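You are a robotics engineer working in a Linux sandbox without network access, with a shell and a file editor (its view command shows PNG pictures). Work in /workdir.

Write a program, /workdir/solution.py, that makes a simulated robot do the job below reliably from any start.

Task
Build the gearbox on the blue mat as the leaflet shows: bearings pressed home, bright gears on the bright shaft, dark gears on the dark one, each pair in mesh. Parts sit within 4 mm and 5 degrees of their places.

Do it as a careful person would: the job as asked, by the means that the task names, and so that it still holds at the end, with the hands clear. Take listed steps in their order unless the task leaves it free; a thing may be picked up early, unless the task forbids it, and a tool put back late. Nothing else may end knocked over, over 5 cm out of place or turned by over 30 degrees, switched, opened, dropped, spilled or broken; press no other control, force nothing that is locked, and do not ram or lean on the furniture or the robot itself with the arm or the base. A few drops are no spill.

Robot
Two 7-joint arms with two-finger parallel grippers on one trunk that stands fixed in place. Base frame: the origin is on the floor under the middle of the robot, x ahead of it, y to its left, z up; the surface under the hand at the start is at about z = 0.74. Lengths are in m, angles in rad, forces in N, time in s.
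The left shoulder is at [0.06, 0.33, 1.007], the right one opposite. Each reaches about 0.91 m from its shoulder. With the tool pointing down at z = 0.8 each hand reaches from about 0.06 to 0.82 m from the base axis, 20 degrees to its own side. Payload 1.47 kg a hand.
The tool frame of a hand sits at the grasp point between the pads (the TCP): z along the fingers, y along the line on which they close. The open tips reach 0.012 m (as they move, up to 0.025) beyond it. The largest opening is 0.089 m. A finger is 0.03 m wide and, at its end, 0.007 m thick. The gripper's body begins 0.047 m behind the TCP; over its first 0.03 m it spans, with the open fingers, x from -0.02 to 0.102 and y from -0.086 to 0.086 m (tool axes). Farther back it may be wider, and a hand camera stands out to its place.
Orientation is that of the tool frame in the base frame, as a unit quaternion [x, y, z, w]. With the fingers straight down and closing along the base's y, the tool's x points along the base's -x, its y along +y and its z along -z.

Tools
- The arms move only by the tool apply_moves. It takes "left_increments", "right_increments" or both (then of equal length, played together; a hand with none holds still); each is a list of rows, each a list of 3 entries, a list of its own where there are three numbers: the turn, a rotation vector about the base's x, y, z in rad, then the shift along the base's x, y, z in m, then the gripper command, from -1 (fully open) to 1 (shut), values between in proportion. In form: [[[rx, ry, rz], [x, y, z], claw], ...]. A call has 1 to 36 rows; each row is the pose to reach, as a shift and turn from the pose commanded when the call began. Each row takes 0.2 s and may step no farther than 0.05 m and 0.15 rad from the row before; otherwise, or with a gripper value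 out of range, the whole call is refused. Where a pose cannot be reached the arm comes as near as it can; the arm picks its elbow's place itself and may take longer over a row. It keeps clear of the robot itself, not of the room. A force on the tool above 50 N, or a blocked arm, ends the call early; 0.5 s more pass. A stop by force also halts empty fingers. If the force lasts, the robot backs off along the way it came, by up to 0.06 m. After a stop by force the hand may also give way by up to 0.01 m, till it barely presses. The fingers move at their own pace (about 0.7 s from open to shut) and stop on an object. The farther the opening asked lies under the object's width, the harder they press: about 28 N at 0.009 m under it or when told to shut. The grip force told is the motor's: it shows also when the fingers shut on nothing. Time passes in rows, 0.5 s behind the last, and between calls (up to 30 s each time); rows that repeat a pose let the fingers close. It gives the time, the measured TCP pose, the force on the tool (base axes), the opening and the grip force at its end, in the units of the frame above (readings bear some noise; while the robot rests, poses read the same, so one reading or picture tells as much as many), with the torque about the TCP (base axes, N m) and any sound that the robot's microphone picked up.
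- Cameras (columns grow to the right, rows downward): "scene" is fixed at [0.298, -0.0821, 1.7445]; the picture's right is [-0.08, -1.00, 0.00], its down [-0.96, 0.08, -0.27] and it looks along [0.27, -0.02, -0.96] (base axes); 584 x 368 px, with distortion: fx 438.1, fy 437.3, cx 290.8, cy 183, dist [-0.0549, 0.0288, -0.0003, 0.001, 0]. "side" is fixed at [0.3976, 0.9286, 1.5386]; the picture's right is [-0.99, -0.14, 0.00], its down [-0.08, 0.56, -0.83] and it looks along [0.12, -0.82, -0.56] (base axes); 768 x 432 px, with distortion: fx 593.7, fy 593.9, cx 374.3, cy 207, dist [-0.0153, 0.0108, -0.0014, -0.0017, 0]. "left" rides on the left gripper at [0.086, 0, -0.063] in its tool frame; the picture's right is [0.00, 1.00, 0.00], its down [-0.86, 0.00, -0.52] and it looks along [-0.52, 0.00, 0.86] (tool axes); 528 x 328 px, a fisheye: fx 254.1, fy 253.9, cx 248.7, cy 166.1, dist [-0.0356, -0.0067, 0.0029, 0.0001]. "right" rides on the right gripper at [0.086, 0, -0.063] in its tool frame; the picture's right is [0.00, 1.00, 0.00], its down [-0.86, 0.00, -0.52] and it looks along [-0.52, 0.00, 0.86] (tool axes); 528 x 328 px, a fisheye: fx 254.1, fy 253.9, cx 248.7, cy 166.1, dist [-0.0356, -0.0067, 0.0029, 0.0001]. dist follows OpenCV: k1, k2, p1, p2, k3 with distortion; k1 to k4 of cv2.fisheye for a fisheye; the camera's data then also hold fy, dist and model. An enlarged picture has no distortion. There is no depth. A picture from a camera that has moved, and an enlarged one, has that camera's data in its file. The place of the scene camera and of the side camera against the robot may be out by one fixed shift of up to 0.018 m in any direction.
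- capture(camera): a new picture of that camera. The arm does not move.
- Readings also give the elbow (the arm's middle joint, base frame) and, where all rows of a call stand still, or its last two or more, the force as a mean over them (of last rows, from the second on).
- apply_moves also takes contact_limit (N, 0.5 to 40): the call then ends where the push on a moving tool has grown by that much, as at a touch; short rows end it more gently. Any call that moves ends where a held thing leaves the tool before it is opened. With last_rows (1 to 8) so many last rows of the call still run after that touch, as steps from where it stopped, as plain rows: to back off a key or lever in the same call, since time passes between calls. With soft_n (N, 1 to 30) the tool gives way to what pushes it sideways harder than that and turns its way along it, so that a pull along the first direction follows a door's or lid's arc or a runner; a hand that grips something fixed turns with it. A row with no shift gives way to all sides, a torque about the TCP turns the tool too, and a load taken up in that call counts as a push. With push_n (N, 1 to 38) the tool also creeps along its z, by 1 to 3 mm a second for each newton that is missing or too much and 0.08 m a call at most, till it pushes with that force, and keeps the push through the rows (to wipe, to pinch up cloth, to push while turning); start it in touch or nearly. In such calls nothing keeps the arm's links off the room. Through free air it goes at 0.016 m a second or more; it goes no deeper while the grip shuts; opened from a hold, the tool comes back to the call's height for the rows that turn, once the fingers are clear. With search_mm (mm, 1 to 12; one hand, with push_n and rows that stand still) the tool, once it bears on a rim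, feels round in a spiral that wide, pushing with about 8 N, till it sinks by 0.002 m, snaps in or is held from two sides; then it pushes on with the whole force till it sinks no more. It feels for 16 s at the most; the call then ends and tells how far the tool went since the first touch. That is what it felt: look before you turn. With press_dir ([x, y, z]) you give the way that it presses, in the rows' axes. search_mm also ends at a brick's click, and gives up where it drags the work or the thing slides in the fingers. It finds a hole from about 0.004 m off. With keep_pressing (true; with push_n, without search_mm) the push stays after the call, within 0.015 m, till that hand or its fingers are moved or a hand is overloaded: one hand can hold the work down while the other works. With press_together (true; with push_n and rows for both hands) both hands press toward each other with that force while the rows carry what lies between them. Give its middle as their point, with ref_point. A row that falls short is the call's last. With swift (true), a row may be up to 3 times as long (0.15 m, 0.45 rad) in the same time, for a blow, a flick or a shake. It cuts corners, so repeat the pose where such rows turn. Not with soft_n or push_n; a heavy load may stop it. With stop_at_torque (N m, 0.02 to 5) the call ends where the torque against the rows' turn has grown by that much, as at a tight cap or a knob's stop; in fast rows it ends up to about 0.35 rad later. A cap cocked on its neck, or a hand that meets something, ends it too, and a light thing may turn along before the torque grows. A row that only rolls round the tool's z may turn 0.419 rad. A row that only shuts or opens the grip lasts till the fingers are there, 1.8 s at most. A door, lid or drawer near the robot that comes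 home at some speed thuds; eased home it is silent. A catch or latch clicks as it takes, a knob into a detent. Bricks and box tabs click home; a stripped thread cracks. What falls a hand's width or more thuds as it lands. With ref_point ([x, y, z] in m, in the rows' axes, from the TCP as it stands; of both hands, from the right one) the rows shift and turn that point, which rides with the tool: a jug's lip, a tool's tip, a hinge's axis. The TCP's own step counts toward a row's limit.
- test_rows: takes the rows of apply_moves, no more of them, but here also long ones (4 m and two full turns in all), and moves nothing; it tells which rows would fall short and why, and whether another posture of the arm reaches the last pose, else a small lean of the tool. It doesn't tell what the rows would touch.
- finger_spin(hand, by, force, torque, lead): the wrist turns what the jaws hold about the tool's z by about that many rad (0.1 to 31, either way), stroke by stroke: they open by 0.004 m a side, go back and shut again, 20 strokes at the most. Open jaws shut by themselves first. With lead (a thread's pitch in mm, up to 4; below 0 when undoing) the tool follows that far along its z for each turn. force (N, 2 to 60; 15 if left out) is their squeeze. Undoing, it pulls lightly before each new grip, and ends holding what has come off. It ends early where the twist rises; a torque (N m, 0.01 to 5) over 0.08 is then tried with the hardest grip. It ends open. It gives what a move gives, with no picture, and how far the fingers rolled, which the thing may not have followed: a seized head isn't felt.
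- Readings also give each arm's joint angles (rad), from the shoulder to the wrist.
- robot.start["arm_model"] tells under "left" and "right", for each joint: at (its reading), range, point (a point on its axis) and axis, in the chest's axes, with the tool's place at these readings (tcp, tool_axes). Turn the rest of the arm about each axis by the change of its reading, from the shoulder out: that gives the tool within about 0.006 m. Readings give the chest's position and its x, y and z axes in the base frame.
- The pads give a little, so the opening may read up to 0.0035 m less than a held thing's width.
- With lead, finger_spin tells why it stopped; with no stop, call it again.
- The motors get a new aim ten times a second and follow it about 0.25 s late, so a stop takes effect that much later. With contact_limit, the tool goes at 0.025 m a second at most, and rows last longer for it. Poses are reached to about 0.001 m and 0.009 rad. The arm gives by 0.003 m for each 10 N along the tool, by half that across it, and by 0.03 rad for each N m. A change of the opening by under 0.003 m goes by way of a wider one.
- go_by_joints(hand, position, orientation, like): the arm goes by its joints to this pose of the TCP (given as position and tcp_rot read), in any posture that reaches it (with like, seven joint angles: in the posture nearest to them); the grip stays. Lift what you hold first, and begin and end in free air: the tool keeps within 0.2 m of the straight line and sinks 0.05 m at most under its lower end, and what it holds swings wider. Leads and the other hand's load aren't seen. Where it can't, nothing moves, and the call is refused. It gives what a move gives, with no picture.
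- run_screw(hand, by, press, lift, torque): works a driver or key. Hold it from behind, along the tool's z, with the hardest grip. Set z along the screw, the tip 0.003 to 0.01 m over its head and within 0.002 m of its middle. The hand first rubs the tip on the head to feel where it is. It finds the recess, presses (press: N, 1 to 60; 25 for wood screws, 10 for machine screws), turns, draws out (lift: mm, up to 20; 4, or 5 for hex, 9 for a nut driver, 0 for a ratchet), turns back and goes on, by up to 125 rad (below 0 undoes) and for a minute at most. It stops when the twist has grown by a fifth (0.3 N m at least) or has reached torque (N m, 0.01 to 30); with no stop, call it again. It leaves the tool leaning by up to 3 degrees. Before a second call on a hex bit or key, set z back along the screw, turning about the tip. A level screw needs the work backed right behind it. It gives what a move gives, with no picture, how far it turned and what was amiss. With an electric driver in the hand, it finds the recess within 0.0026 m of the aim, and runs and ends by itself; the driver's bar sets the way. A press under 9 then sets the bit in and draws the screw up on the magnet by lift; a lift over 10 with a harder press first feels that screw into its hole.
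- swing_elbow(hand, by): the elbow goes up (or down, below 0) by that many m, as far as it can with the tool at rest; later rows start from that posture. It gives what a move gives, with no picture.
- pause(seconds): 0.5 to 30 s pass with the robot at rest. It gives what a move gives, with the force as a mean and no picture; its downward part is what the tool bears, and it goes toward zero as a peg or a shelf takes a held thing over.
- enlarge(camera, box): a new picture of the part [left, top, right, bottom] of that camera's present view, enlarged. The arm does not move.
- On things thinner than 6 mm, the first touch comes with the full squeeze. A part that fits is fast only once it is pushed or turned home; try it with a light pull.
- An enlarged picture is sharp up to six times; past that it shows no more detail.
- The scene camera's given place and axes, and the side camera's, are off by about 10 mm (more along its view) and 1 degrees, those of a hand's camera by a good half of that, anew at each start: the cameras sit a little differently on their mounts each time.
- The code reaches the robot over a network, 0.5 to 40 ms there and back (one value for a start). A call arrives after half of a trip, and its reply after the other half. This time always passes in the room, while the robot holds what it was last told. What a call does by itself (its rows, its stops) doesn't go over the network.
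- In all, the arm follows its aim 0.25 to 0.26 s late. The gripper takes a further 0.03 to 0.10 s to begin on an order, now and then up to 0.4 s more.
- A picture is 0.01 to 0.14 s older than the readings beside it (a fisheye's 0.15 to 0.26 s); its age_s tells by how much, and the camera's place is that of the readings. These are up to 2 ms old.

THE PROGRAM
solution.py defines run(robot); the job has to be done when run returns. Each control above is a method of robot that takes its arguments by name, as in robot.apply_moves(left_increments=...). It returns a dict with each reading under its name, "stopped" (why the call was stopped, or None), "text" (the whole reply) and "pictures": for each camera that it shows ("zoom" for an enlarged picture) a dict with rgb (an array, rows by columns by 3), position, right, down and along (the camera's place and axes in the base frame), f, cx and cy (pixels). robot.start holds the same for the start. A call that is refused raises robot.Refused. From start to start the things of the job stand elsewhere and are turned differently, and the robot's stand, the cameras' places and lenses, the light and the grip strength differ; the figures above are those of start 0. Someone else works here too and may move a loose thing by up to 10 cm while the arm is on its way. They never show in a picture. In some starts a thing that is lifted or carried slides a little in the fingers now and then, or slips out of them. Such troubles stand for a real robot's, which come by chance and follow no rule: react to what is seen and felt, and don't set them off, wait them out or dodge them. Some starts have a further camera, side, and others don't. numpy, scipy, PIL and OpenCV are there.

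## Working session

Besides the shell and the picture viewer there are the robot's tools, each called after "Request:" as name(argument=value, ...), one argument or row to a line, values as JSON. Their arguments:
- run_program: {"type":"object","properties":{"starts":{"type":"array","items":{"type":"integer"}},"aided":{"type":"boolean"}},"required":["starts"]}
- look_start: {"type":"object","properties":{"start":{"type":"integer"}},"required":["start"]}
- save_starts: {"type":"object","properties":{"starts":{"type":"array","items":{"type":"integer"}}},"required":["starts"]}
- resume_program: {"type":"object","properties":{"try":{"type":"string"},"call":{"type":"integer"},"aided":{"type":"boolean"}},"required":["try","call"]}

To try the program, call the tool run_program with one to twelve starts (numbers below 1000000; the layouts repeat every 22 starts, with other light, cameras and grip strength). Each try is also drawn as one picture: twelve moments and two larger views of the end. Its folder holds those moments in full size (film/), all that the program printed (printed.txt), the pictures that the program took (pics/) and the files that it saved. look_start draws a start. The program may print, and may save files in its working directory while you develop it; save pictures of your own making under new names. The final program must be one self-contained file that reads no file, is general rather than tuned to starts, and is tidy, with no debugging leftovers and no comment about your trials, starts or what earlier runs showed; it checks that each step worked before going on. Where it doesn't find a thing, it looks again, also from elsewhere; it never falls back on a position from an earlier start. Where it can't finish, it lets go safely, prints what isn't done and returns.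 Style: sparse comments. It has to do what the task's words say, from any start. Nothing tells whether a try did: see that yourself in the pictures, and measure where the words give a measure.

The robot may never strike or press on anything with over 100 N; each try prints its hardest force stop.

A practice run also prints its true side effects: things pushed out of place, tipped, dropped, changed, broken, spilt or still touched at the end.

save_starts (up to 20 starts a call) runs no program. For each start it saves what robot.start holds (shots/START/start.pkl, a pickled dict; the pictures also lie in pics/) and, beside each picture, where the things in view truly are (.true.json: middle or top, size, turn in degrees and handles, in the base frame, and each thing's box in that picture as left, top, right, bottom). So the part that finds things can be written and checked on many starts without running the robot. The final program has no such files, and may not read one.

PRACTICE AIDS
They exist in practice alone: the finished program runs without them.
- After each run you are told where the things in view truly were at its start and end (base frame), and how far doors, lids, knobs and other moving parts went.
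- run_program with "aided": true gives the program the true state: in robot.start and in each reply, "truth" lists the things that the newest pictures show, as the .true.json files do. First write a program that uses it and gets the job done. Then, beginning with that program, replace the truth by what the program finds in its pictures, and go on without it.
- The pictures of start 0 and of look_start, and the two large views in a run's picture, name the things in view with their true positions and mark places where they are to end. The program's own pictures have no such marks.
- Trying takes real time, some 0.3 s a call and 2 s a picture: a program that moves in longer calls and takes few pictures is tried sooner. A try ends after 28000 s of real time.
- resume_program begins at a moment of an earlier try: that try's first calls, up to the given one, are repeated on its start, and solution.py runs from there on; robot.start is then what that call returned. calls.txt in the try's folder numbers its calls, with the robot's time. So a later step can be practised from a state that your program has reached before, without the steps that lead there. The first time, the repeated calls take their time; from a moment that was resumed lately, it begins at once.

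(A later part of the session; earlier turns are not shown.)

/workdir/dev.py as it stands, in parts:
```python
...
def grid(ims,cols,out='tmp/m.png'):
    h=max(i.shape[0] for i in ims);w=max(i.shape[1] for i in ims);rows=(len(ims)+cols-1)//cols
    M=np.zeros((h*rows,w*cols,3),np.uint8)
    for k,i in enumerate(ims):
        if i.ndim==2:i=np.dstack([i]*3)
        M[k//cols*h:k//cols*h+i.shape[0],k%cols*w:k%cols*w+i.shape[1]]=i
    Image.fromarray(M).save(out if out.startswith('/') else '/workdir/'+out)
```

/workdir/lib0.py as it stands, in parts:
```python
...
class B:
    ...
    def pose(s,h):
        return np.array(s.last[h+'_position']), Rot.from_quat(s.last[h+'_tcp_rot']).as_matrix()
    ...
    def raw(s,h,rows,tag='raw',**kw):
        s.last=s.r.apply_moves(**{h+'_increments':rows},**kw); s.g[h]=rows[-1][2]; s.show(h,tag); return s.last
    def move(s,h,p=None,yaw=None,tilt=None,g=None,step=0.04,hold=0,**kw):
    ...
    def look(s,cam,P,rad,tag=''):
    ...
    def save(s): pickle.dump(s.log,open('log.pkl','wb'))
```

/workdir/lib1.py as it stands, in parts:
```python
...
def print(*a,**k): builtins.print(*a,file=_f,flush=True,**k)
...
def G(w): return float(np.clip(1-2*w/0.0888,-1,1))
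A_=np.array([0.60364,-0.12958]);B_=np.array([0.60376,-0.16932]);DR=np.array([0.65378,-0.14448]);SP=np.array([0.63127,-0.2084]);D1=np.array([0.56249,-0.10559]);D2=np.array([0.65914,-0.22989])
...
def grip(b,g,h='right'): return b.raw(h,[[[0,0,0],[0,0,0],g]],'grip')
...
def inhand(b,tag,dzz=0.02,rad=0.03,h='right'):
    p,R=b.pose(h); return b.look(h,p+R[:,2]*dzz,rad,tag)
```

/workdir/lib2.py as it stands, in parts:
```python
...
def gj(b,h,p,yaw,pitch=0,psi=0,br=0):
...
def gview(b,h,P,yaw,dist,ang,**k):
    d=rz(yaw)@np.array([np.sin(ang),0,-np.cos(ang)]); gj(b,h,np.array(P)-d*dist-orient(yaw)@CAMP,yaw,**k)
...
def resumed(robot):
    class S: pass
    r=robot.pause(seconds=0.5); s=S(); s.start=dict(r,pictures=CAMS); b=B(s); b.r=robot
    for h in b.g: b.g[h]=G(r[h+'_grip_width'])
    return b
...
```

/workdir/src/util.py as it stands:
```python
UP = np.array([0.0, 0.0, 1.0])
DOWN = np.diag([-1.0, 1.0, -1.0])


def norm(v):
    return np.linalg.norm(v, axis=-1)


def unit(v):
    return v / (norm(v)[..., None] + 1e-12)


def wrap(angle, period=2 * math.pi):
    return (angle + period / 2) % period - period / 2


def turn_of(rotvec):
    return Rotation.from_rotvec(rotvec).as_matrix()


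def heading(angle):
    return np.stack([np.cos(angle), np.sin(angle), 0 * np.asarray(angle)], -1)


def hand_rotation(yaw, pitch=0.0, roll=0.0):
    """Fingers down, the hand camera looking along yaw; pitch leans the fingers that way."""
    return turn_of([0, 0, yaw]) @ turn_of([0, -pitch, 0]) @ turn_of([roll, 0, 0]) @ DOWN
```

```bash
cd /workdir && cut -c1-260 runs/012_start0/log.txt
```

```text
move  [599.2, -99.9, 929.7] F [0.8, -0.1, 0.1] w31.7 0.0  heard: thud
grip [599.2, -99.9, 929.7] F [0.1, -0.7, 1.5] w64.2 0.0 
like [ 0.29  0.35 -0.    1.69  0.    1.1  -1.28] -0.0 dev 0.001
gj [-0.   -0.    0.01  0.   -0.   -0.   -0.  ] [603.8, -169.4, 929.9] F [0.9, -0.2, 0.0] w64.2 0.0 
rel [604.0, -168.9, 813.4] F [0.6, 0.0, 3.1] w65.0 0.7 
grip [603.6, -168.9, 811.3] F [-0.5, -0.1, 0.6] w13.0 28.0 
rel [603.6, -168.8, 824.7] F [0.3, -0.2, -0.9] w13.0 27.3 
turn 0.20 [603.7, -168.7, 824.4] F [-0.4, 0.2, 0.2] w13.0 28.0 
down [603.9, -168.8, 810.9] F [-1.4, 0.5, 2.9] w13.0 27.4 
rel [603.5, -168.7, 821.2] F [1.1, 1.1, -1.5] w13.0 27.9 
turn 0.35 [603.6, -169.1, 822.3] F [0.7, 0.3, -1.2] w13.0 27.8 
down [603.8, -169.0, 810.9] F [0.1, -0.5, 1.0] w13.0 28.2  the force on the tool changed
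rel [603.7, -168.9, 824.5] F [1.3, 0.6, -1.0] w13.0 27.8 
turn 0.50 [603.7, -168.8, 824.0] F [0.2, -0.4, -0.2] w13.0 28.5 
down [603.9, -168.9, 810.9] F [0.0, -0.1, 0.5] w13.0 27.8  the force on the tool changed
rel [603.6, -169.0, 823.3] F [0.3, 0.2, -1.2] w13.0 28.5 
turn 0.42 [603.5, -168.9, 823.9] F [-0.1, 0.2, -0.7] w13.0 28.1 
down [603.8, -169.2, 810.9] F [-1.0, 0.3, 4.0] w13.0 27.7 
rel [603.6, -169.2, 820.5] F [0.9, 0.8, -1.1] w13.0 27.5 
turn 0.58 [603.5, -169.2, 820.7] F [0.8, 0.6, -1.3] w13.0 27.8 
down [603.6, -169.3, 810.7] F [0.8, -0.1, 0.0] w13.0 27.7  the force on the tool changed
rel [603.1, -168.4, 900.9] F [0.3, 0.2, -1.2] w13.0 27.9 
like [ 0.29  0.4  -0.    1.75  0.    0.99 -1.28] -0.0 dev 0.0
gj [-0.02 -0.    0.02  0.   -0.01 -0.    0.  ] [604.9, -169.1, 885.0] F [0.6, -0.8, -0.1] w13.0 27.7 
off 0.001 0.000 [604.4, -169.1, 864.1] F [0.1, 0.3, -1.4] w13.0 27.7 
rel [604.3, -169.6, 889.1] F [-0.6, 0.4, -1.3] w13.0 28.3 
like [ 0.29  0.41 -0.    1.75  0.    0.99 -1.28] -0.0 dev 0.0
gj [-0.02  0.    0.03  0.   -0.01 -0.    0.  ] [605.9, -169.5, 885.1] F [0.5, 0.0, -0.8] w13.0 27.7 
off 0.002 0.000 [605.6, -169.1, 864.6] F [-0.9, -0.8, -0.6] w13.0 27.7 
rel [605.6, -169.7, 890.4] F [1.1, -0.2, -0.1] w13.0 28.0 
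like [ 0.29  0.41 -0.    1.74  0.    0.99 -1.28] -0.0 dev 0.0
gj [-0.03 -0.    0.03  0.   -0.01 -0.    0.  ] [606.9, -169.6, 885.3] F [-0.7, -0.1, -1.6] w13.0 27.9 
off 0.003 0.000 [606.7, -169.0, 864.3] F [0.5, -0.8, -1.3] w13.0 28.0 
rel [607.2, -169.6, 890.9] F [0.4, 0.5, -1.3] w13.0 28.1 
like [ 0.29  0.4  -0.    1.75  0.    0.99 -1.28] -0.0 dev 0.0
gj [-0.03 -0.    0.04  0.   -0.01 -0.    0.01] [603.7, -167.1, 884.7] F [-0.5, -0.1, -1.4] w13.0 28.0 
off 0.000 0.002 [603.8, -167.2, 865.1] F [0.4, 0.4, -1.1] w13.0 27.8 
rel [603.6, -167.4, 889.6] F [-0.6, 0.7, -0.1] w13.0 27.7 
like [ 0.28  0.4  -0.    1.76  0.    0.98 -1.29] -0.0 dev 0.0
gj [-0.04  0.    0.04 -0.   -0.01 -0.    0.01] [604.2, -172.6, 885.3] F [0.1, -0.2, -0.5] w13.0 27.8 
off 0.000 -0.003 [603.7, -172.6, 864.4] F [-0.4, 0.3, -1.0] w13.0 28.7 
rel [603.3, -171.7, 890.5] F [0.3, 0.4, -0.8] w13.0 27.9 
like [ 0.29  0.4  -0.    1.76  0.    0.99 -1.28] -0.0 dev 0.0
gj [-0.04  0.    0.04 -0.   -0.02  0.    0.02] [603.8, -168.7, 884.6] F [-0.5, 0.2, -1.8] w13.0 28.3 
rel [603.9, -169.1, 854.6] F [0.1, 0.2, -1.5] w13.0 27.5 
grip [604.1, -169.1, 854.8] F [-0.6, 0.2, 0.0] w66.0 0.2 
rel [602.6, -168.8, 914.6] F [-0.1, -0.5, -0.8] w66.0 0.0 
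snap 0 dropped right [189.  76. 312. 199.] 1015.3 255.6 389.8
grip [602.7, -168.3, 915.5] F [-0.1, -0.1, 0.2] w19.7 0.0 
like [ 0.12  0.01 -0.    2.23  0.    0.9   1.69] -0.0 dev 0.007
gj [ 0.07 -0.   -0.07  0.   -0.   -0.    0.  ] [504.7, -277.1, 899.6] F [0.2, 1.0, -0.4] w19.7 0.0 
rel [505.0, -276.4, 772.6] F [1.3, -1.3, 0.2] w19.7 0.0 
grip [505.2, -276.3, 772.9] F [-0.2, -0.1, -0.6] w9.5 27.6 
rel [505.7, -277.3, 923.0] F [0.0, -0.1, -0.5] w9.5 27.9 
snap 1 dowel right [206. 190. 291. 275.] 1419.1 265.0 -134.1
like [ 0.42  0.3  -0.    1.77  0.    1.07  1.99] -0.0 dev 0.011
gj [-0. -0.  0.  0. -0. -0.  0.] [562.3, -105.0, 929.8] F [-0.2, 0.3, 0.5] w9.5 27.8 
like [ 0.42  0.43 -0.    1.88  0.    0.83  1.99] -0.0 dev 0.003
gj [ 0.  0.  0.  0. -0. -0.  0.] [562.0, -105.9, 830.4] F [-0.3, 0.3, -0.1] w9.5 27.9 
off 0.0000 0.0000 [562.8, -105.3, 823.2] F [0.3, 0.1, 0.4] w9.5 27.9 
rel [561.6, -105.5, 833.3] F [-0.3, 0.3, -0.3] w9.5 28.4 
like [ 0.42  0.43 -0.    1.89  0.    0.83  1.99] -0.0 dev 0.0
gj [ 0. -0. -0.  0. -0. -0.  0.] [561.9, -106.3, 831.4] F [-0.2, -0.2, -0.4] w9.5 28.3 
off 0.0000 -0.0005 [563.0, -106.0, 826.9] F [0.0, 0.5, 1.6] w9.5 28.1  the force on the tool changed
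rel [561.9, -106.5, 836.1] F [0.4, -0.4, 0.2] w9.5 28.0 
like [ 0.42  0.43 -0.    1.88  0.    0.83  1.99] -0.0 dev 0.0
gj [ 0. -0. -0. -0. -0. -0.  0.] [562.5, -105.1, 831.0] F [0.5, 0.2, -0.2] w9.5 27.7 
off 0.0000 0.0005 [562.5, -105.1, 823.2] F [2.8, 0.7, 1.1] w9.5 28.5 
rel [562.1, -104.7, 833.0] F [-0.7, 0.2, 0.6] w9.5 27.3 
like [ 0.42  0.43 -0.    1.89  0.    0.83  1.99] -0.0 dev 0.0
gj [ 0.01 -0.   -0.    0.   -0.    0.    0.  ] [562.0, -106.1, 831.1] F [0.9, 0.4, -0.3] w9.5 27.7 
off 0.0000 -0.0010 [562.5, -106.1, 827.0] F [0.7, -0.1, 0.0] w9.5 27.7  the force on the tool changed
rel [562.5, -106.7, 837.2] F [0.1, -1.4, 0.2] w9.5 27.3 
like [ 0.42  0.43 -0.    1.88  0.    0.83  1.99] -0.0 dev 0.0
gj [ 0. -0. -0.  0. -0. -0.  0.] [562.1, -104.8, 830.8] F [0.9, 0.6, -0.1] w9.5 28.1 
off 0.0000 0.0010 [562.9, -104.6, 826.8] F [0.4, -0.6, -0.1] w9.5 27.4  the force on the tool changed
rel [562.6, -104.6, 836.8] F [0.2, 0.0, 0.1] w9.5 27.8 
like [ 0.42  0.43 -0.    1.88  0.    0.83  1.99] -0.0 dev 0.0
gj [ 0.01 -0.   -0.01  0.   -0.    0.    0.  ] [562.8, -105.8, 831.1] F [-0.9, 0.1, -0.5] w9.5 27.5 
off 0.0005 0.0000 [563.1, -105.3, 826.0] F [0.2, 0.3, 0.6] w9.5 28.4  the force on the tool changed
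rel [562.8, -105.5, 836.5] F [-0.2, -0.5, -0.4] w9.5 28.0 
like [ 0.42  0.43 -0.    1.89  0.    0.83  1.99] -0.0 dev 0.0
gj [ 0.01 -0.   -0.01  0.   -0.    0.    0.  ] [561.8, -105.5, 831.5] F [-0.3, 0.5, -0.7] w9.5 28.0 
off -0.0005 0.0000 [562.4, -105.1, 826.5] F [0.4, -0.1, -0.8] w9.5 28.1  the force on the tool changed
rel [561.3, -105.6, 835.7] F [-0.1, 0.4, 0.6] w9.5 27.9 
like [ 0.42  0.43 -0.    1.88  0.    0.83  1.99] -0.0 dev 0.0
gj [ 0.01  0.   -0.01 -0.    0.    0.    0.  ] [564.0, -105.6, 831.5] F [0.4, 0.3, -0.1] w9.5 27.7 
off 0.0010 0.0000 [563.2, -105.1, 823.5] F [-0.7, 0.2, -1.0] w9.5 27.9 
rel [562.8, -105.3, 833.3] F [-0.1, 0.1, 0.5] w9.5 27.8 
like [ 0.42  0.42 -0.    1.89  0.    0.83  1.99] -0.0 dev 0.0
gj [ 0.01  0.   -0.01 -0.    0.    0.    0.  ] [562.1, -105.2, 831.0] F [0.2, 0.7, 0.9] w9.5 27.8 
off -0.0010 0.0000 [561.7, -105.7, 827.0] F [0.1, -0.7, 0.4] w9.5 28.5  the force on the tool changed
rel [561.5, -105.8, 836.4] F [0.1, 0.0, -0.4] w9.5 27.7 
snap 2 dowel right [206. 190. 291. 275.] 1419.1 265.0 -134.1
like [ 0.42  0.43 -0.    1.88  0.    0.83  1.99] -0.0 dev 0.0
gj [ 0.01  0.   -0.01  0.    0.    0.    0.  ] [563.3, -104.5, 829.5] F [0.3, -0.5, 0.0] w9.5 27.7 
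search [562.8, -102.4, 821.6] F [1.2, -0.1, -0.3] w9.5 27.9  it sank and bears again, or i the right tool went since the first touch: [-0.0018, 0.0017,
he right tool went since the first touch: [-0.0018, 0.0017, -0.0052]
chest position: [0.0001, -0.0001, 1.0069]
chest axes: [[1.0, 0.0, 0.0], [0.0, 1.0, 0.0], [0.0, 0.0, 1.0]]
stopped in row 2 (right hand): it sank and bears again, or is held from two sides; the commanded pose is now the measured one
snap 3 dowel right [206. 190. 291. 275.] 1419.1 265.0 -134.1
grip [562.8, -102.4, 821.6] F [-0.8, -0.2, -0.1] w19.9 0.1 
rel [563.3, -101.4, 851.4] F [-0.8, 0.7, 0.0] w19.9 0.0 
snap 4 dowel right [195. 140. 302. 247.] 1185.1 264.8 126.3
grip [564.0, -101.4, 852.5] F [0.0, -0.4, 1.1] w0.0 23.0 
dz -0.0400 [563.3, -102.3, 829.4] F [-0.3, 0.2, -0.1] w0.0 22.1 : the force on the tool change
push 829.4:3(0,-0) 829.3:7(-2,-1) 829.3:9(-2,-2) 829.3:14(-5,-3) 829.2:17(-6,-4) 829.0:20(-8,-4) 829.0:23(-10,-5)
relax [563.8, -101.9, 829.1] F [-3.1, -2.2, 9.2] w0.0 21.9 
move  [563.1, -101.5, 926.3] F [0.5, 0.0, -0.3] w0.0 22.9 
```

View /workdir/runs/012_start0/film.png

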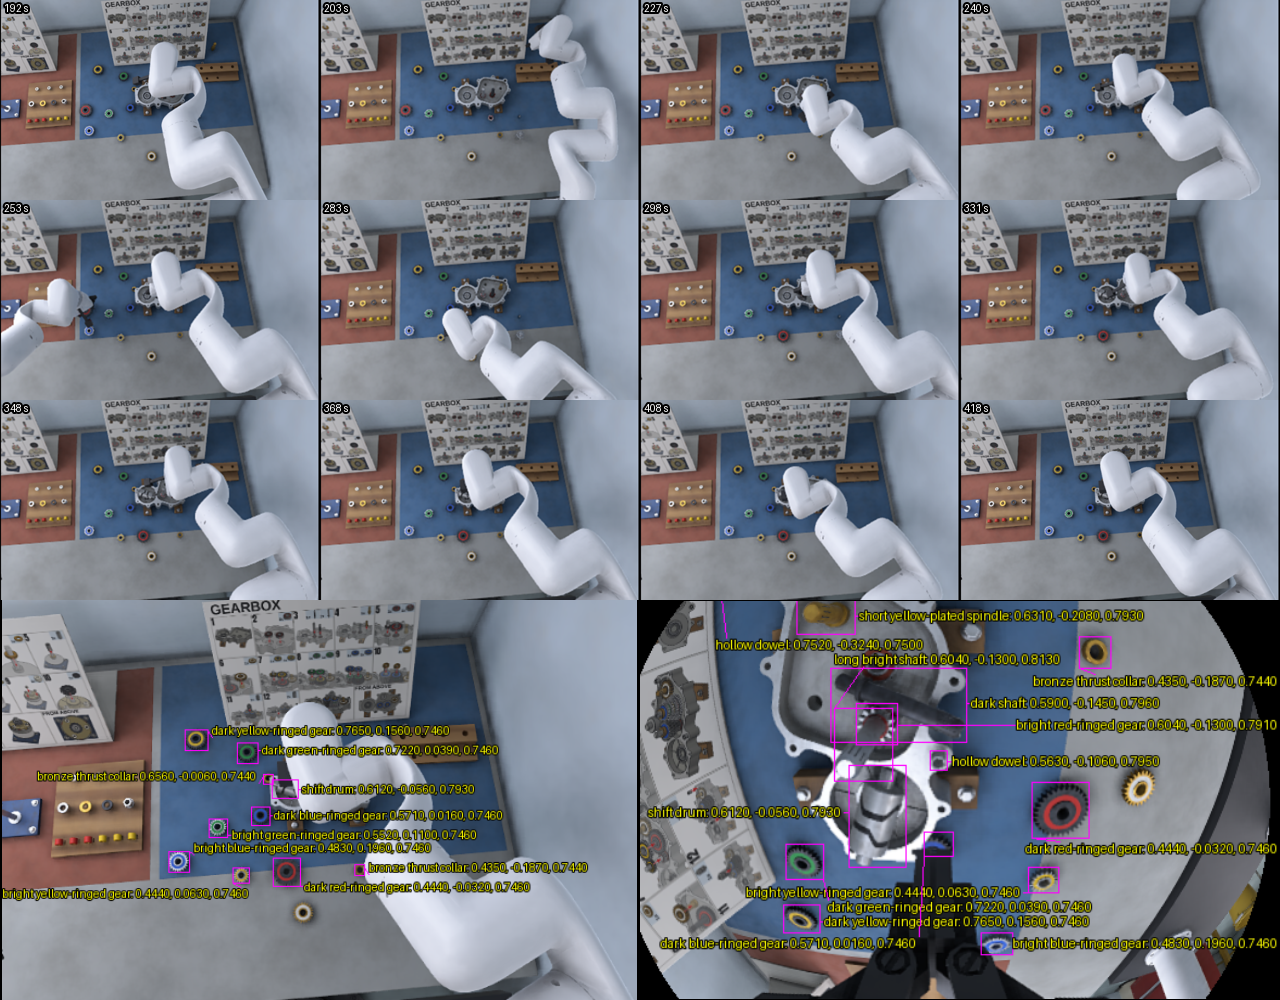

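```bash
cd /workdir
cat > e9.py <<'E'

def rel(b,d,n=1,turn=0,h='right',tag='rel',**k):
    d=np.array(d,float); return b.raw(h,[[[0,0,turn*(i+1)/n],list(d*(i+1)/n),b.g[h]] for i in range(n)],tag,**k)
def run(robot):
    b=resumed(robot); h='right'
    def up(z=0.93): b.move(h,[*b.pose(h)[0][:2],z])
    def tr(p=None):
        r=robot.capture(camera='right'); print('truth',[(t['name'][:12],t.get('middle'),t.get('turn',t.get('turned'))) for t in r['truth'] if 'blue' in t['name']])
    up(); gj(b,h,[0.52,-0.15,0.98],3.14,psi=-0.2,br=-1); gj(b,h,[0.52,-0.15,0.98],3.14)
    def take(xy,w,yaw):
        gview(b,h,[*xy,0.75],yaw,0.17,0.15); b.look(h,[*xy,0.75],0.035,'gear')
        grip(b,G(w)); gj(b,h,[*xy,0.85],yaw); rel(b,[0,0,-0.083],3); grip(b,1); rel(b,[0,0,0.15],4); inhand(b,'held',rad=0.035)
    take((0.483,0.196),0.056,1.57)
    for dx,dy in ((0.001,0),(0.002,0),(0.003,0),(0,0.002),(0,-0.003)):
        gj(b,h,[A_[0]+dx,A_[1]+dy,0.896],4.71); rel(b,[0,0,-0.015],5,contact_limit=5,tag='off %.3f %.3f'%(dx,dy)); rel(b,[0,0,0.015])
    gj(b,h,[*A_,0.896],4.71); rel(b,[0,0,-0.08],16,contact_limit=5); grip(b,G(0.052)); rel(b,[0,0,0.1],3); tr()
    take((0.571,0.016),0.052,1.57)
    gj(b,h,[*B_,0.9],4.71); rel(b,[0,0,-0.095],19,contact_limit=5,tag='first')
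    pitch=2*np.pi/21
    for f in (0.0,0.2,0.35,0.5,0.42,0.58):
        rel(b,[0,0,0.826-b.pose(h)[0][2]]); rel(b,[0,0,0],2,turn=f*pitch,tag='turn %.2f'%f); r=rel(b,[0,0,-0.018],4,contact_limit=6,tag='down')
        if r['right_position'][2]>0.8145:
            inhand(b,'clash',rad=0.05)
            r=rel(b,[0,0,0],4,turn=pitch/2,push_n=4,tag='pushturn'); rel(b,[0,0,-0.012],3,contact_limit=6,tag='down')
    for f in (0.5,0.25,0.4):
        rel(b,[0,0,0.826-b.pose(h)[0][2]]); rel(b,[0,0,0],2,turn=f*pitch,tag='turn %.2f'%f); grip(b,G(0.052)); tr(); inhand(b,'dropped',rad=0.05)
        rel(b,[0,0,-0.014]); grip(b,1); rel(b,[0,0,-0.012],3,contact_limit=6,tag='down')
    grip(b,G(0.052)); up()
    b.save()
E
cat lib0.py lib1.py src/util.py src/kin.py lib2.py e9.py > solution.py; python -c "
import json;print(json.load(open('shots/0/pics/000_scene.true.json')) if 0 else '')"; ls shots/0 shots/0/pics; head -c 600 shots/0/pics/*scene.true.json
```

```text
shots/0:
pics
start.pkl

shots/0/pics:
000_left.json
000_left.png
000_left.true.json
000_right.json
000_right.png
000_right.true.json
000_scene.json
000_scene.png
000_scene.true.json
000_side.json
000_side.png
000_side.true.json
{"time_s": 0.0, "things": [{"name": "long bright shaft", "centre": [0.724, -0.315, 0.796], "size": [0.018, 0.018, 0.102], "yaw": -92.0, "tilt": 0, "foot_top_z": [0.745, 0.847], "box": [365, 109, 378, 129]}, {"name": "dark shaft", "centre": [0.722, -0.361, 0.791], "size": [0.018, 0.018, 0.092], "yaw": -92.0, "tilt": 0, "foot_top_z": [0.745, 0.837], "box": [383, 110, 396, 128]}, {"name": "short yellow-plated spindle", "centre": [0.824, -0.385, 0.771], "size": [0.018, 0.018, 0.062], "yaw": -159.0, "tilt": 0, "foot_top_z": [0.74, 0.801], "box": [386, 78, 396, 93]}, {"name": "shift drum", "centre":
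```

```bash
cd /workdir && sed -i "s/t.get('middle'),t.get('turn',t.get('turned'))/t['centre'],t['yaw'],t['tilt']/; s/for t in r\['truth'\]/for t in (r['truth']['things'] if isinstance(r['truth'],dict) else r['truth'])/" e9.py && python - <<'E'
import pickle
L=pickle.load(open('/workdir/runs/010_start0/log.pkl','rb')); print(type(L[3]['truth']), str(L[3]['truth'])[:300])
E
cat lib0.py lib1.py src/util.py src/kin.py lib2.py e9.py > solution.py
```

```text
<class 'list'> [{'name': 'long bright shaft', 'centre': [0.604, -0.13, 0.813], 'size': [0.018, 0.018, 0.102], 'yaw': -11.0, 'tilt': 0, 'foot_top_z': [0.762, 0.864]}, {'name': 'dark shaft', 'centre': [0.604, -0.17, 0.808], 'size': [0.018, 0.018, 0.092], 'yaw': -3.0, 'tilt': 0, 'foot_top_z': [0.762, 0.854]}, {'name'
```

Request:
resume_program(
  try="008_start0",
  call=177,
  aided=true,
)

```text
start 0: the program crashed; ended at 199 s after 4 calls; force stops 0; side effects: none; picture: runs/013_start0/film.png
truly, at the start (base frame, m): long bright shaft middle [0.724, -0.315, 0.796], turned -92.0 degrees; dark shaft middle [0.722, -0.361, 0.791], turned -92.0 degrees; short yellow-plated spindle middle [0.824, -0.385, 0.771], turned -159.0 degrees; shift drum middle [0.421, -0.263, 0.782], turned 140.0 degrees; bronze thrust collar middle [0.656, -0.006, 0.744], turned 32.0 degrees; bronze thrust collar middle [0.435, -0.187, 0.744], turned -73.0 degrees; hollow dowel middle [0.505, -0.277, 0.75], turned 101.0 degrees; bright red-ringed gear middle [0.511, -0.155, 0.746], turned 157.0 degrees; dark red-ringed gear middle [0.576, 0.212, 0.746], turned 47.0 degrees; bright yellow-ringed gear middle [0.444, 0.063, 0.746], turned 79.0 degrees; dark yellow-ringed gear middle [0.765, 0.156, 0.746],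 turned 63.0 degrees; bright green-ringed gear middle [0.552, 0.11, 0.746], turned 88.0 degrees; dark green-ringed gear middle [0.722, 0.039, 0.746], turned -107.0 degrees; bright blue-ringed gear middle [0.483, 0.196, 0.746], turned 162.0 degrees; dark blue-ringed gear middle [0.571, 0.016, 0.746], turned -3.0 degrees; white-ringed kick pinion middle [0.356, -0.061, 0.746], turned 1.0 degrees
truly, at the end (base frame, m): long bright shaft middle [0.604, -0.13, 0.813], turned -11.0 degrees; dark shaft middle [0.604, -0.17, 0.808], turned -3.0 degrees; short yellow-plated spindle middle [0.824, -0.385, 0.771], turned -159.0 degrees; shift drum middle [0.421, -0.263, 0.782], turned 140.0 degrees; bronze thrust collar middle [0.656, -0.006, 0.744], turned 32.0 degrees; hollow dowel middle [0.752, -0.324, 0.75], turned 87.0 degrees; bronze thrust collar middle [0.435, -0.187, 0.744], turned -73.0 degrees; hollow dowel middle [0.505, -0.277, 0.75], turned 101.0 degrees; bright red-ringed gear middle [0.511, -0.155, 0.746], turned 157.0 degrees; dark red-ringed gear middle [0.576, 0.212, 0.746], turned 47.0 degrees; bright yellow-ringed gear middle [0.444, 0.063, 0.746], turned 79.0 degrees; dark yellow-ringed gear middle [0.765, 0.156, 0.746], turned 63.0 degrees; bright green-ringed gear middle [0.552, 0.11, 0.746], turned 88.0 degrees; dark green-ringed gear middle [0.722, 0.039, 0.746], turned -107.0 degrees; bright blue-ringed gear middle [0.483, 0.196, 0.746], turned 162.0 degrees; dark blue-ringed gear middle [0.571, 0.016, 0.746], turned -3.0 degrees
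Traceback (most recent call last):
  File "solution.py", line 278, in run
    take((0.483,0.196),0.056,1.57)
    ~~~~^^^^^^^^^^^^^^^^^^^^^^^^^^
  File "solution.py", line 276, in take
    gview(b,h,[*xy,0.75],yaw,0.17,0.15); b.look(h,[*xy,0.75],0.035,'gear')
    ~~~~~^^^^^^^^^^^^^^^^^^^^^^^^^^^^^^
  File "solution.py", line 240, in gview
    d=rz(yaw)@np.array([np.sin(ang),0,-np.cos(ang)]); gj(b,h,np.array(P)-d*dist-orient(yaw)@CAMP,yaw,**k)
                                                      ~~^^^^^^^^^^^^^^^^^^^^^^^^^^^^^^^^^^^^^^^^^^^^^^^^^
  File "solution.py", line 236, in gj
    i=np.argmin(abs(s-psi)*5+abs(q-q0).sum(1)*0.3+(100*(q[:,1]*br<0) if br else 3*abs(q[:,2])))
ValueError: attempt to get argmin of an empty sequence
```

```bash
cd /workdir && sed -i "s/gview(b,h,\[\*xy,0.75\],yaw,0.17,0.15)/gview(b,h,[*xy,0.75],4.0,0.17,0.15)/" e9.py && cat lib0.py lib1.py src/util.py src/kin.py lib2.py e9.py > solution.py
```

```text
(no output)
```

Request:
resume_program(
  try="008_start0",
  call=177,
  aided=true,
)

```text
start 0: the program ran to its end; ended at 297 s after 89 calls; force stops 0; side effects: none; picture: runs/014_start0/film.png
truly, at the start (base frame, m): long bright shaft middle [0.724, -0.315, 0.796], turned -92.0 degrees; dark shaft middle [0.722, -0.361, 0.791], turned -92.0 degrees; short yellow-plated spindle middle [0.824, -0.385, 0.771], turned -159.0 degrees; shift drum middle [0.421, -0.263, 0.782], turned 140.0 degrees; bronze thrust collar middle [0.656, -0.006, 0.744], turned 32.0 degrees; bronze thrust collar middle [0.435, -0.187, 0.744], turned -73.0 degrees; hollow dowel middle [0.505, -0.277, 0.75], turned 101.0 degrees; bright red-ringed gear middle [0.511, -0.155, 0.746], turned 157.0 degrees; dark red-ringed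 gear middle [0.576, 0.212, 0.746], turned 47.0 degrees; bright yellow-ringed gear middle [0.444, 0.063, 0.746], turned 79.0 degrees; dark yellow-ringed gear middle [0.765, 0.156, 0.746], turned 63.0 degrees; bright green-ringed gear middle [0.552, 0.11, 0.746], turned 88.0 degrees; dark green-ringed gear middle [0.722, 0.039, 0.746], turned -107.0 degrees; bright blue-ringed gear middle [0.483, 0.196, 0.746], turned 162.0 degrees; dark blue-ringed gear middle [0.571, 0.016, 0.746], turned -3.0 degrees; white-ringed kick pinion middle [0.356, -0.061, 0.746], turned 1.0 degrees
truly, at the end (base frame, m): long bright shaft middle [0.604, -0.13, 0.814], turned -12.0 degrees; dark shaft middle [0.604, -0.17, 0.808], turned 16.0 degrees; short yellow-plated spindle middle [0.824, -0.385, 0.771], turned -159.0 degrees; shift drum middle [0.421, -0.263, 0.782], turned 140.0 degrees; bronze thrust collar middle [0.656, -0.006, 0.744], turned 32.0 degrees; hollow dowel middle [0.752, -0.324, 0.75], turned 87.0 degrees; bronze thrust collar middle [0.435, -0.187, 0.744], turned -73.0 degrees; hollow dowel middle [0.505, -0.277, 0.75], turned 101.0 degrees; bright red-ringed gear middle [0.511, -0.155, 0.746], turned 157.0 degrees; dark red-ringed gear middle [0.576, 0.212, 0.746], turned 47.0 degrees; bright yellow-ringed gear middle [0.444, 0.063, 0.746], turned 79.0 degrees; dark yellow-ringed gear middle [0.765, 0.156, 0.746], turned 63.0 degrees; bright green-ringed gear middle [0.552, 0.11, 0.746], turned 88.0 degrees; dark green-ringed gear middle [0.722, 0.039, 0.746], turned -107.0 degrees; bright blue-ringed gear middle [0.604, -0.13, 0.792], turned -44.0 degrees; dark blue-ringed gear middle [0.604, -0.169, 0.791], turned -105.0 degrees
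```

```bash
cd /workdir && grep -v "^like\|^gj" runs/014_start0/log.txt | cut -c1-220; python - <<'E'
from dev import *
L=pickle.load(open('runs/014_start0/log.pkl','rb'))
print([e['tag'] for e in L])
ims=[cv2.resize(e['pic']['rgb'],(400,400),interpolation=cv2.INTER_AREA) for e in L][:8]
grid(ims,4)
E
```

```text
move  [603.0, -129.3, 930.1] F [-1.5, -0.4, -0.4] w24.0 0.0 
snap 0 gear right [195.  15. 300. 120.] 1015.3 269.8 714.5
grip [443.7, 150.1, 854.8] F [0.6, 0.5, 0.1] w56.0 0.2 
rel [482.6, 195.9, 766.6] F [0.8, 0.0, -0.8] w56.0 0.2 
grip [482.6, 196.0, 766.9] F [0.1, 0.1, -0.9] w44.3 28.4 
rel [482.0, 196.1, 917.6] F [0.3, 0.5, -1.1] w44.3 27.8 
snap 1 held right [174. 158. 323. 307.] 763.4 264.6 26.6
off 0.001 0.000 [604.1, -129.8, 881.4] F [-0.4, -0.3, -0.5] w44.3 28.1 
rel [604.8, -130.1, 895.5] F [0.1, 0.0, -0.8] w44.3 27.5 
off 0.002 0.000 [605.4, -129.6, 880.7] F [1.1, 0.5, -0.3] w44.3 27.8 
rel [606.1, -130.1, 896.0] F [0.2, -0.1, -0.9] w44.3 27.8 
off 0.003 0.000 [606.6, -129.6, 880.8] F [-0.8, 0.0, -1.2] w44.3 27.5 
rel [606.6, -129.5, 896.2] F [-0.2, 0.3, -1.1] w44.3 27.6 
off 0.000 0.002 [603.9, -127.9, 881.1] F [0.1, -1.0, -0.9] w44.3 28.2 
rel [603.4, -127.3, 895.5] F [0.2, 0.0, -1.8] w44.3 28.2 
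off 0.000 -0.003 [603.7, -132.4, 881.1] F [-0.4, 0.7, -0.6] w44.3 27.4 
rel [603.1, -133.0, 895.9] F [0.6, 0.3, -1.4] w44.3 27.9 
rel [603.8, -129.6, 817.7] F [-0.6, -0.3, 2.5] w44.3 27.4 
grip [603.9, -129.6, 817.4] F [0.1, -1.5, 2.3] w51.9 0.0 
rel [603.9, -128.9, 915.5] F [0.0, -0.2, 0.0] w51.9 0.0 
truth [('bright blue-', [0.604, -0.13, 0.791], -17.0, 0), ('dark blue-ri', [0.571, 0.016, 0.746], -3.0, 0)]
snap 2 gear right [196.  15. 301. 120.] 1016.3 265.0 714.7
grip [531.9, -29.8, 855.1] F [0.6, 0.4, 0.9] w51.9 0.1 
rel [571.4, 15.8, 767.4] F [0.2, -0.4, 1.3] w51.9 0.0 
grip [571.1, 15.4, 765.9] F [-0.4, 0.4, -0.1] w41.2 27.5 
rel [571.4, 15.7, 916.2] F [-0.3, -0.4, -0.4] w41.2 28.0 
snap 3 held right [174. 158. 323. 307.] 763.4 264.6 26.6
first [604.2, -169.4, 811.0] F [0.0, 0.3, 0.5] w41.2 27.8 : the force on the tool change
rel [603.6, -169.4, 826.3] F [0.7, -1.3, -0.6] w41.2 27.8 
turn 0.00 [603.7, -169.3, 826.1] F [0.1, 0.3, -0.8] w41.2 27.8 
down [603.7, -169.2, 808.8] F [-1.4, 2.0, 0.2] w41.2 26.7 
rel [604.1, -169.8, 825.0] F [0.2, 1.2, -1.0] w41.2 27.2 
turn 0.20 [604.3, -169.7, 825.3] F [-1.4, 0.2, -0.1] w41.2 27.1 
down [604.0, -168.9, 808.7] F [-1.2, 0.8, 2.5] w41.2 27.0 
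rel [603.9, -169.1, 823.8] F [-0.3, -0.4, -0.5] w41.2 26.8 
turn 0.35 [604.1, -168.9, 824.8] F [1.2, 0.2, -1.1] w41.2 26.5 
down [604.2, -168.7, 808.6] F [0.1, 0.8, 2.5] w41.2 27.2 
rel [604.0, -169.2, 823.5] F [0.6, 1.2, -1.5] w41.2 27.5 
turn 0.50 [604.3, -169.1, 824.3] F [-0.9, -0.1, -1.1] w41.2 26.9 
down [603.9, -169.0, 808.4] F [-0.1, 0.3, -0.2] w41.2 26.9  the force on the tool changed
rel [603.7, -169.5, 825.9] F [0.4, 0.2, -1.8] w41.2 27.3 
turn 0.42 [603.8, -169.3, 826.3] F [0.4, 0.5, -0.5] w41.2 26.8 
down [603.8, -169.3, 808.4] F [0.6, 0.2, 0.9] w41.2 27.1 
rel [603.9, -169.5, 825.7] F [-0.3, 0.0, -1.0] w41.2 27.3 
turn 0.58 [603.9, -169.3, 825.4] F [0.2, 0.0, -0.6] w41.2 27.0 
down [604.1, -169.2, 818.4] F [0.3, 0.3, 0.4] w41.2 27.2  the force on the tool changed
snap 4 clash right [142. 126. 355. 328.] 484.4 264.5 104.4
pushturn [604.6, -169.4, 818.7] F [0.7, 0.3, 2.8] w41.2 26.3  heard: pop
down [604.1, -169.9, 818.8] F [-0.4, -0.7, 1.5] w41.2 27.0  the force on the tool changed
rel [603.7, -170.0, 825.2] F [0.0, 0.3, 0.1] w41.2 27.1 
turn 0.50 [603.7, -169.9, 825.5] F [-0.3, 0.4, -0.5] w41.2 27.1 
grip [603.8, -170.0, 825.5] F [0.3, 0.9, 0.5] w51.5 0.2 
truth [('bright blue-', [0.604, -0.13, 0.791], -29.0, 0), ('dark blue-ri', [0.604, -0.17, 0.791], -120.0, 0)]
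snap 5 dropped right [142. 126. 355. 328.] 484.4 264.5 104.4
rel [605.0, -169.6, 816.9] F [-0.7, -0.8, 6.6] w51.5 0.0 
grip [605.5, -170.4, 822.1] F [-4.7, -4.0, 16.7] w12.6 28.1  heard: snap
down [605.2, -170.6, 822.1] F [0.5, -1.0, 0.4] w12.6 27.9  the force on the tool changed
rel [604.8, -170.3, 823.8] F [4.5, -1.0, -4.3] w12.6 28.3 
turn 0.25 [605.0, -170.2, 824.2] F [3.7, -1.3, -1.8] w12.6 27.8 
grip [605.1, -170.2, 824.1] F [-0.1, 0.2, 0.5] w51.8 0.0 
truth [('bright blue-', [0.604, -0.13, 0.791], -35.0, 0), ('dark blue-ri', [0.604, -0.169, 0.791], -113.0, 0)]
snap 6 dropped right [142. 126. 355. 328.] 484.4 264.5 104.4
rel [606.1, -167.7, 817.8] F [1.8, 1.2, 7.5] w52.9 2.3 
grip [605.4, -170.1, 822.0] F [-4.3, -3.3, 16.5] w12.7 28.5 
down [604.9, -170.2, 822.0] F [1.6, -1.0, -0.4] w12.7 27.5  the force on the tool changed
rel [604.7, -170.4, 823.9] F [4.3, -0.3, -3.5] w12.7 27.7 
turn 0.40 [605.0, -170.2, 824.6] F [3.4, -0.9, -0.8] w12.7 27.9 
grip [604.2, -169.6, 825.4] F [0.3, -2.9, 1.2] w51.4 0.0  heard: pop
truth [('bright blue-', [0.604, -0.129, 0.792], -42.0, 3), ('dark blue-ri', [0.604, -0.17, 0.791], -106.0, 0)]
snap 7 dropped right [142. 126. 355. 328.] 484.4 264.5 104.4
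rel [607.1, -168.1, 817.3] F [0.5, -1.4, 6.7] w52.5 1.4  heard: snap
grip [605.9, -170.2, 822.0] F [-5.1, -5.3, 17.1] w12.7 28.6 
down [605.6, -170.4, 821.9] F [1.6, -1.8, 0.3] w12.7 28.0  the force on the tool changed
grip [603.8, -169.7, 821.9] F [0.8, -1.8, 0.6] w51.6 0.0  heard: pop
move  [604.1, -169.3, 930.2] F [-0.1, 0.1, 0.1] w52.2 0.1 
['gear', 'held', 'gear', 'held', 'clash', 'dropped', 'dropped', 'dropped']
```

View /workdir/tmp/m.png

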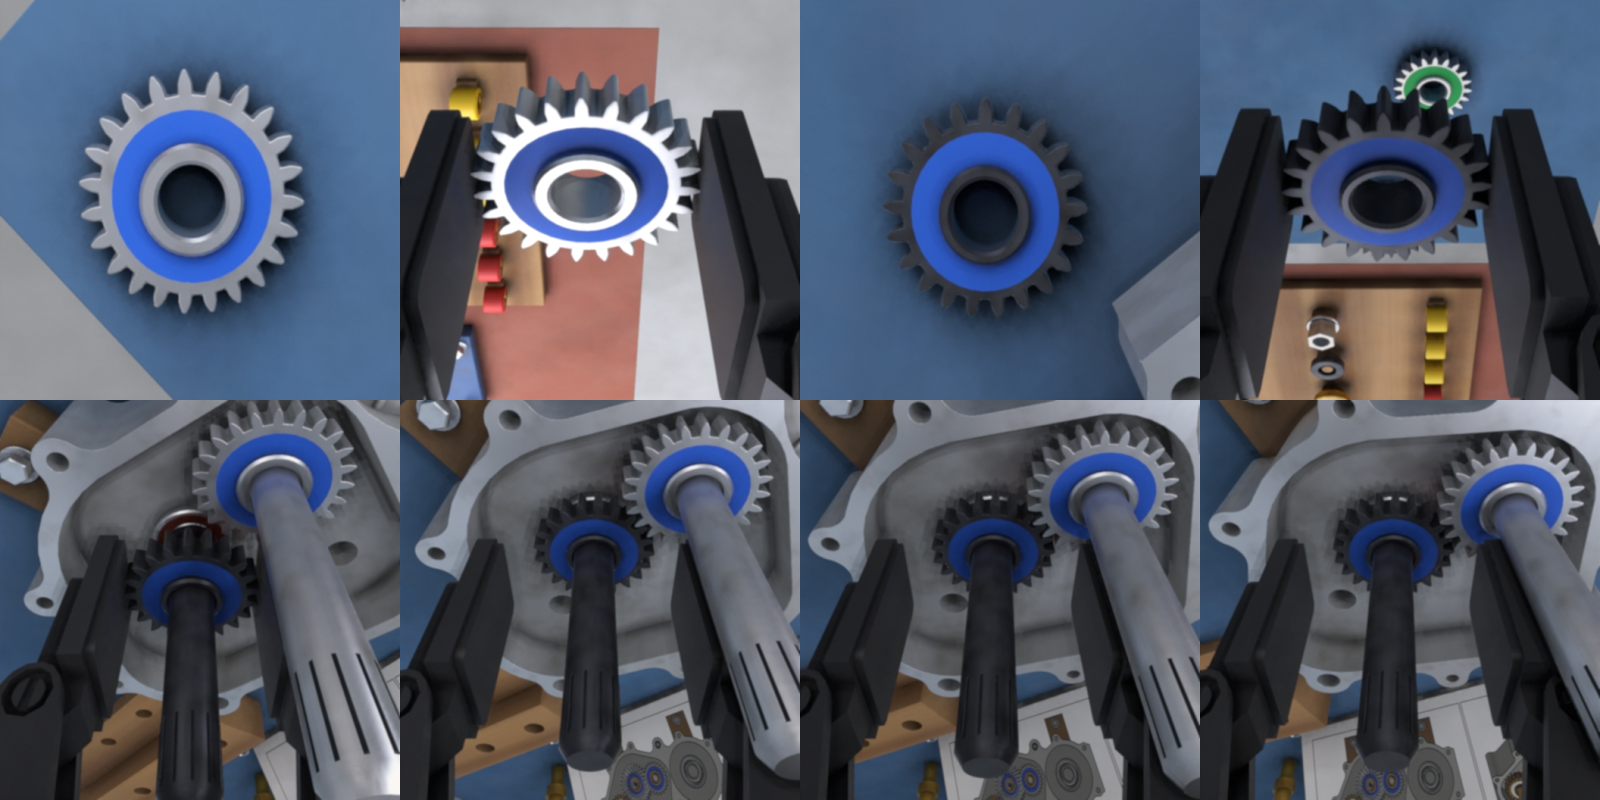

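```bash
cd /workdir
python - <<'E'
import pickle,numpy as np
from scipy.spatial.transform import Rotation as Rot
np.set_printoptions(precision=4,suppress=True,linewidth=200)
for n in range(0,22,1):
    s=pickle.load(open(f'shots/{n}/start.pkl','rb'))
    o=[]
    for h in ('right','left'):
        p=np.array(s[h+'_position']);R=Rot.from_quat(s[h+'_tcp_rot']).as_matrix();c=s['pictures'][h]
        o+=[p.round(2),(R.T@(c['position']-p)),(R.T@c['along'])[[0]]]
    print(n,*o,c['f'],c['cx'],c['cy'],c['rgb'].shape[:2],s['right_joint angles'][:3])
print(s.keys())
E
```

```text
0 [ 0.48 -0.37  1.02] [ 0.0861  0.0007 -0.0632] [-0.516] [0.44 0.14 1.04] [ 0.0853 -0.0001 -0.063 ] [-0.516] 254.1 248.7 166.1 (328, 528) [-1.269, -0.365, 1.021]
1 [ 0.42 -0.27  1.03] [ 0.0866 -0.0007 -0.0629] [-0.5169] [0.45 0.13 1.05] [ 0.087   0.0007 -0.0626] [-0.5169] 254.1 248.7 166.1 (328, 528) [0.695, -0.452, -0.433]
2 [ 0.41 -0.22  1.09] [ 0.0854  0.0002 -0.0629] [-0.5158] [0.36 0.16 1.11] [ 0.0859 -0.0011 -0.0629] [-0.5161] 254.1 248.7 166.1 (328, 528) [0.878, -0.435, -0.443]
3 [ 0.44 -0.14  1.05] [ 0.0866  0.0007 -0.0634] [-0.5163] [0.42 0.2  1.04] [ 0.0852  0.0003 -0.0633] [-0.5166] 254.1 248.7 166.1 (328, 528) [0.974, -0.201, -0.459]
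4 [ 0.42 -0.27  1.04] [ 0.0858  0.0007 -0.0629] [-0.5162] [0.46 0.04 0.98] [ 0.0856 -0.0011 -0.0625] [-0.5159] 254.1 248.7 166.1 (328, 528) [0.684, -0.428, -0.426]
5 [ 0.43 -0.17  1.07] [ 0.0852 -0.0008 -0.062 ] [-0.5171] [0.36 0.16 1.1 ] [ 0.0873  0.0004 -0.0631] [-0.5169] 254.1 248.7 166.1 (328, 528) [0.625, -0.271, -0.194]
6 [ 0.43 -0.16  1.03] [ 0.0862  0.0008 -0.0631] [-0.5171] [0.43 0.16 1.03] [ 0.0847 -0.0005 -0.0628] [-0.5173] 254.1 248.7 166.1 (328, 528) [1.447, -0.386, -0.871]
7 [ 0.42 -0.19  1.05] [ 0.0866  0.0006 -0.0631] [-0.5177] [0.4  0.23 1.11] [ 0.085  -0.0001 -0.063 ] [-0.5177] 254.1 248.7 166.1 (328, 528) [0.367, -0.318, -0.003]
8 [ 0.42 -0.2   1.09] [ 0.0865  0.0006 -0.0629] [-0.5174] [0.42 0.19 1.01] [ 0.0849  0.0004 -0.0631] [-0.517] 254.1 248.7 166.1 (328, 528) [0.986, -0.401, -0.513]
9 [ 0.48 -0.24  1.  ] [ 0.0857  0.0004 -0.063 ] [-0.5175] [0.39 0.07 1.07] [ 0.0867 -0.0014 -0.0628] [-0.5176] 254.1 248.7 166.1 (328, 528) [0.627, -0.154, -0.403]
10 [ 0.42 -0.33  1.02] [ 0.087   0.0008 -0.063 ] [-0.518] [0.45 0.12 1.  ] [ 0.0851  0.0001 -0.0626] [-0.5177] 254.1 248.7 166.1 (328, 528) [-1.038, -0.648, 0.812]
11 [ 0.39 -0.25  1.03] [ 0.0868  0.0007 -0.063 ] [-0.5171] [0.37 0.13 1.08] [ 0.0851 -0.0001 -0.0628] [-0.5171] 254.1 248.7 166.1 (328, 528) [-1.107, -0.981, 0.901]
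12 [ 0.44 -0.3   1.  ] [ 0.0869 -0.0001 -0.0631] [-0.5174] [0.45 0.11 1.02] [ 0.0853  0.0009 -0.063 ] [-0.5173] 254.1 248.7 166.1 (328, 528) [-1.145, -0.649, 0.988]
13 [ 0.38 -0.31  1.08] [ 0.0861 -0.0006 -0.0633] [-0.5174] [0.45 0.09 1.  ] [ 0.0868  0.0002 -0.0626] [-0.5173] 254.1 248.7 166.1 (328, 528) [-0.885, -0.712, 0.644]
14 [ 0.53 -0.35  1.02] [ 0.0858  0.0005 -0.0629] [-0.5163] [0.37 0.12 1.1 ] [ 0.0861 -0.001  -0.0627] [-0.5165] 254.1 248.7 166.1 (328, 528) [-1.679, -0.379, 1.44]
15 [ 0.41 -0.21  1.07] [ 0.0863  0.0007 -0.0633] [-0.5167] [0.43 0.18 1.06] [ 0.0854 -0.0003 -0.0628] [-0.5168] 254.1 248.7 166.1 (328, 528) [0.36, -0.36, -0.024]
16 [ 0.42 -0.29  1.03] [ 0.0864  0.0007 -0.0633] [-0.518] [0.44 0.16 1.02] [ 0.0852 -0.0008 -0.0628] [-0.5179] 254.1 248.7 166.1 (328, 528) [0.667, -0.456, -0.452]
17 [ 0.4  -0.24  1.06] [ 0.0865 -0.0007 -0.0632] [-0.517] [0.46 0.05 1.02] [ 0.0866  0.0008 -0.0626] [-0.5172] 254.1 248.7 166.1 (328, 528) [0.714, -0.482, -0.354]
18 [ 0.47 -0.25  1.02] [ 0.0854 -0.0004 -0.0634] [-0.5156] [0.38 0.1  1.06] [ 0.0869 -0.0004 -0.0631] [-0.5157] 254.1 248.7 166.1 (328, 528) [1.215, -0.323, -0.902]
19 [ 0.38 -0.26  1.06] [ 0.0867  0.0005 -0.0629] [-0.5163] [0.46 0.07 1.02] [ 0.0853  0.0003 -0.063 ] [-0.5164] 254.1 248.7 166.1 (328, 528) [0.927, -0.602, -0.527]
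20 [ 0.45 -0.29  1.04] [ 0.0858  0.0008 -0.0632] [-0.5174] [0.47 0.2  1.  ] [ 0.0855 -0.0009 -0.0628] [-0.5173] 254.1 248.7 166.1 (328, 528) [0.829, -0.377, -0.616]
21 [ 0.5  -0.26  1.  ] [ 0.0866 -0.0007 -0.063 ] [-0.5172] [0.37 0.12 1.1 ] [ 0.0864  0.0009 -0.063 ] [-0.5174] 254.1 248.7 166.1 (328, 528) [1.347, -0.222, -1.115]
dict_keys(['stopped', 'text', 'time', 'left_position', 'left_tcp_rot', 'left_ft_force', 'left_torque', 'left_grip_width', 'left_grasp_force', 'left_joint angles', 'left_elbow', 'right_position', 'right_tcp_rot', 'right_ft_force', 'right_torque', 'right_grip_width', 'right_grasp_force', 'right_joint angles', 'right_elbow', 'chest position', 'chest axes', 'pictures', 'arm_model'])
```

```bash
cd /workdir && python - <<'E'
import pickle,numpy as np
np.set_printoptions(precision=5,suppress=True,linewidth=200)
for r in ('005','008','010','014'):
    L=pickle.load(open(f'runs/{r}_start0/log.pkl','rb')); o=[]
    for e in L:
        if e['cam']!='right': continue
        p,R=e['pose']['right']; c=e['pic']
        o.append(np.r_[R.T@(c['position']-p),R.T@c['along'],R.T@c['right']])
    o=np.array(o); print(r,len(o),o.mean(0),'\n   ',o.std(0))
E
```

```text
005 35 [ 0.086   -0.00002 -0.06316 -0.51704  0.00044  0.85598  0.00067  1.00001 -0.00011] 
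    [0.00041 0.00039 0.00015 0.00085 0.00091 0.00052 0.00077 0.00002 0.00107]
008 20 [ 0.08668 -0.00027 -0.06315 -0.51735 -0.00038  0.85577  0.00105  1.       0.00106] 
    [0.00026 0.00036 0.00017 0.0007  0.00112 0.00042 0.00077 0.00003 0.00104]
010 16 [ 0.08612  0.00001 -0.0631  -0.51735  0.00055  0.85576  0.00049  1.00001 -0.00038] 
    [0.00047 0.0003  0.00018 0.00087 0.00135 0.00055 0.00087 0.00003 0.00137]
014 8 [ 0.08633  0.00002 -0.0632  -0.51721  0.00006  0.85586  0.00092  0.99999  0.00051] 
    [0.00047 0.00039 0.00018 0.00075 0.00106 0.00047 0.00057 0.00003 0.00128]
```

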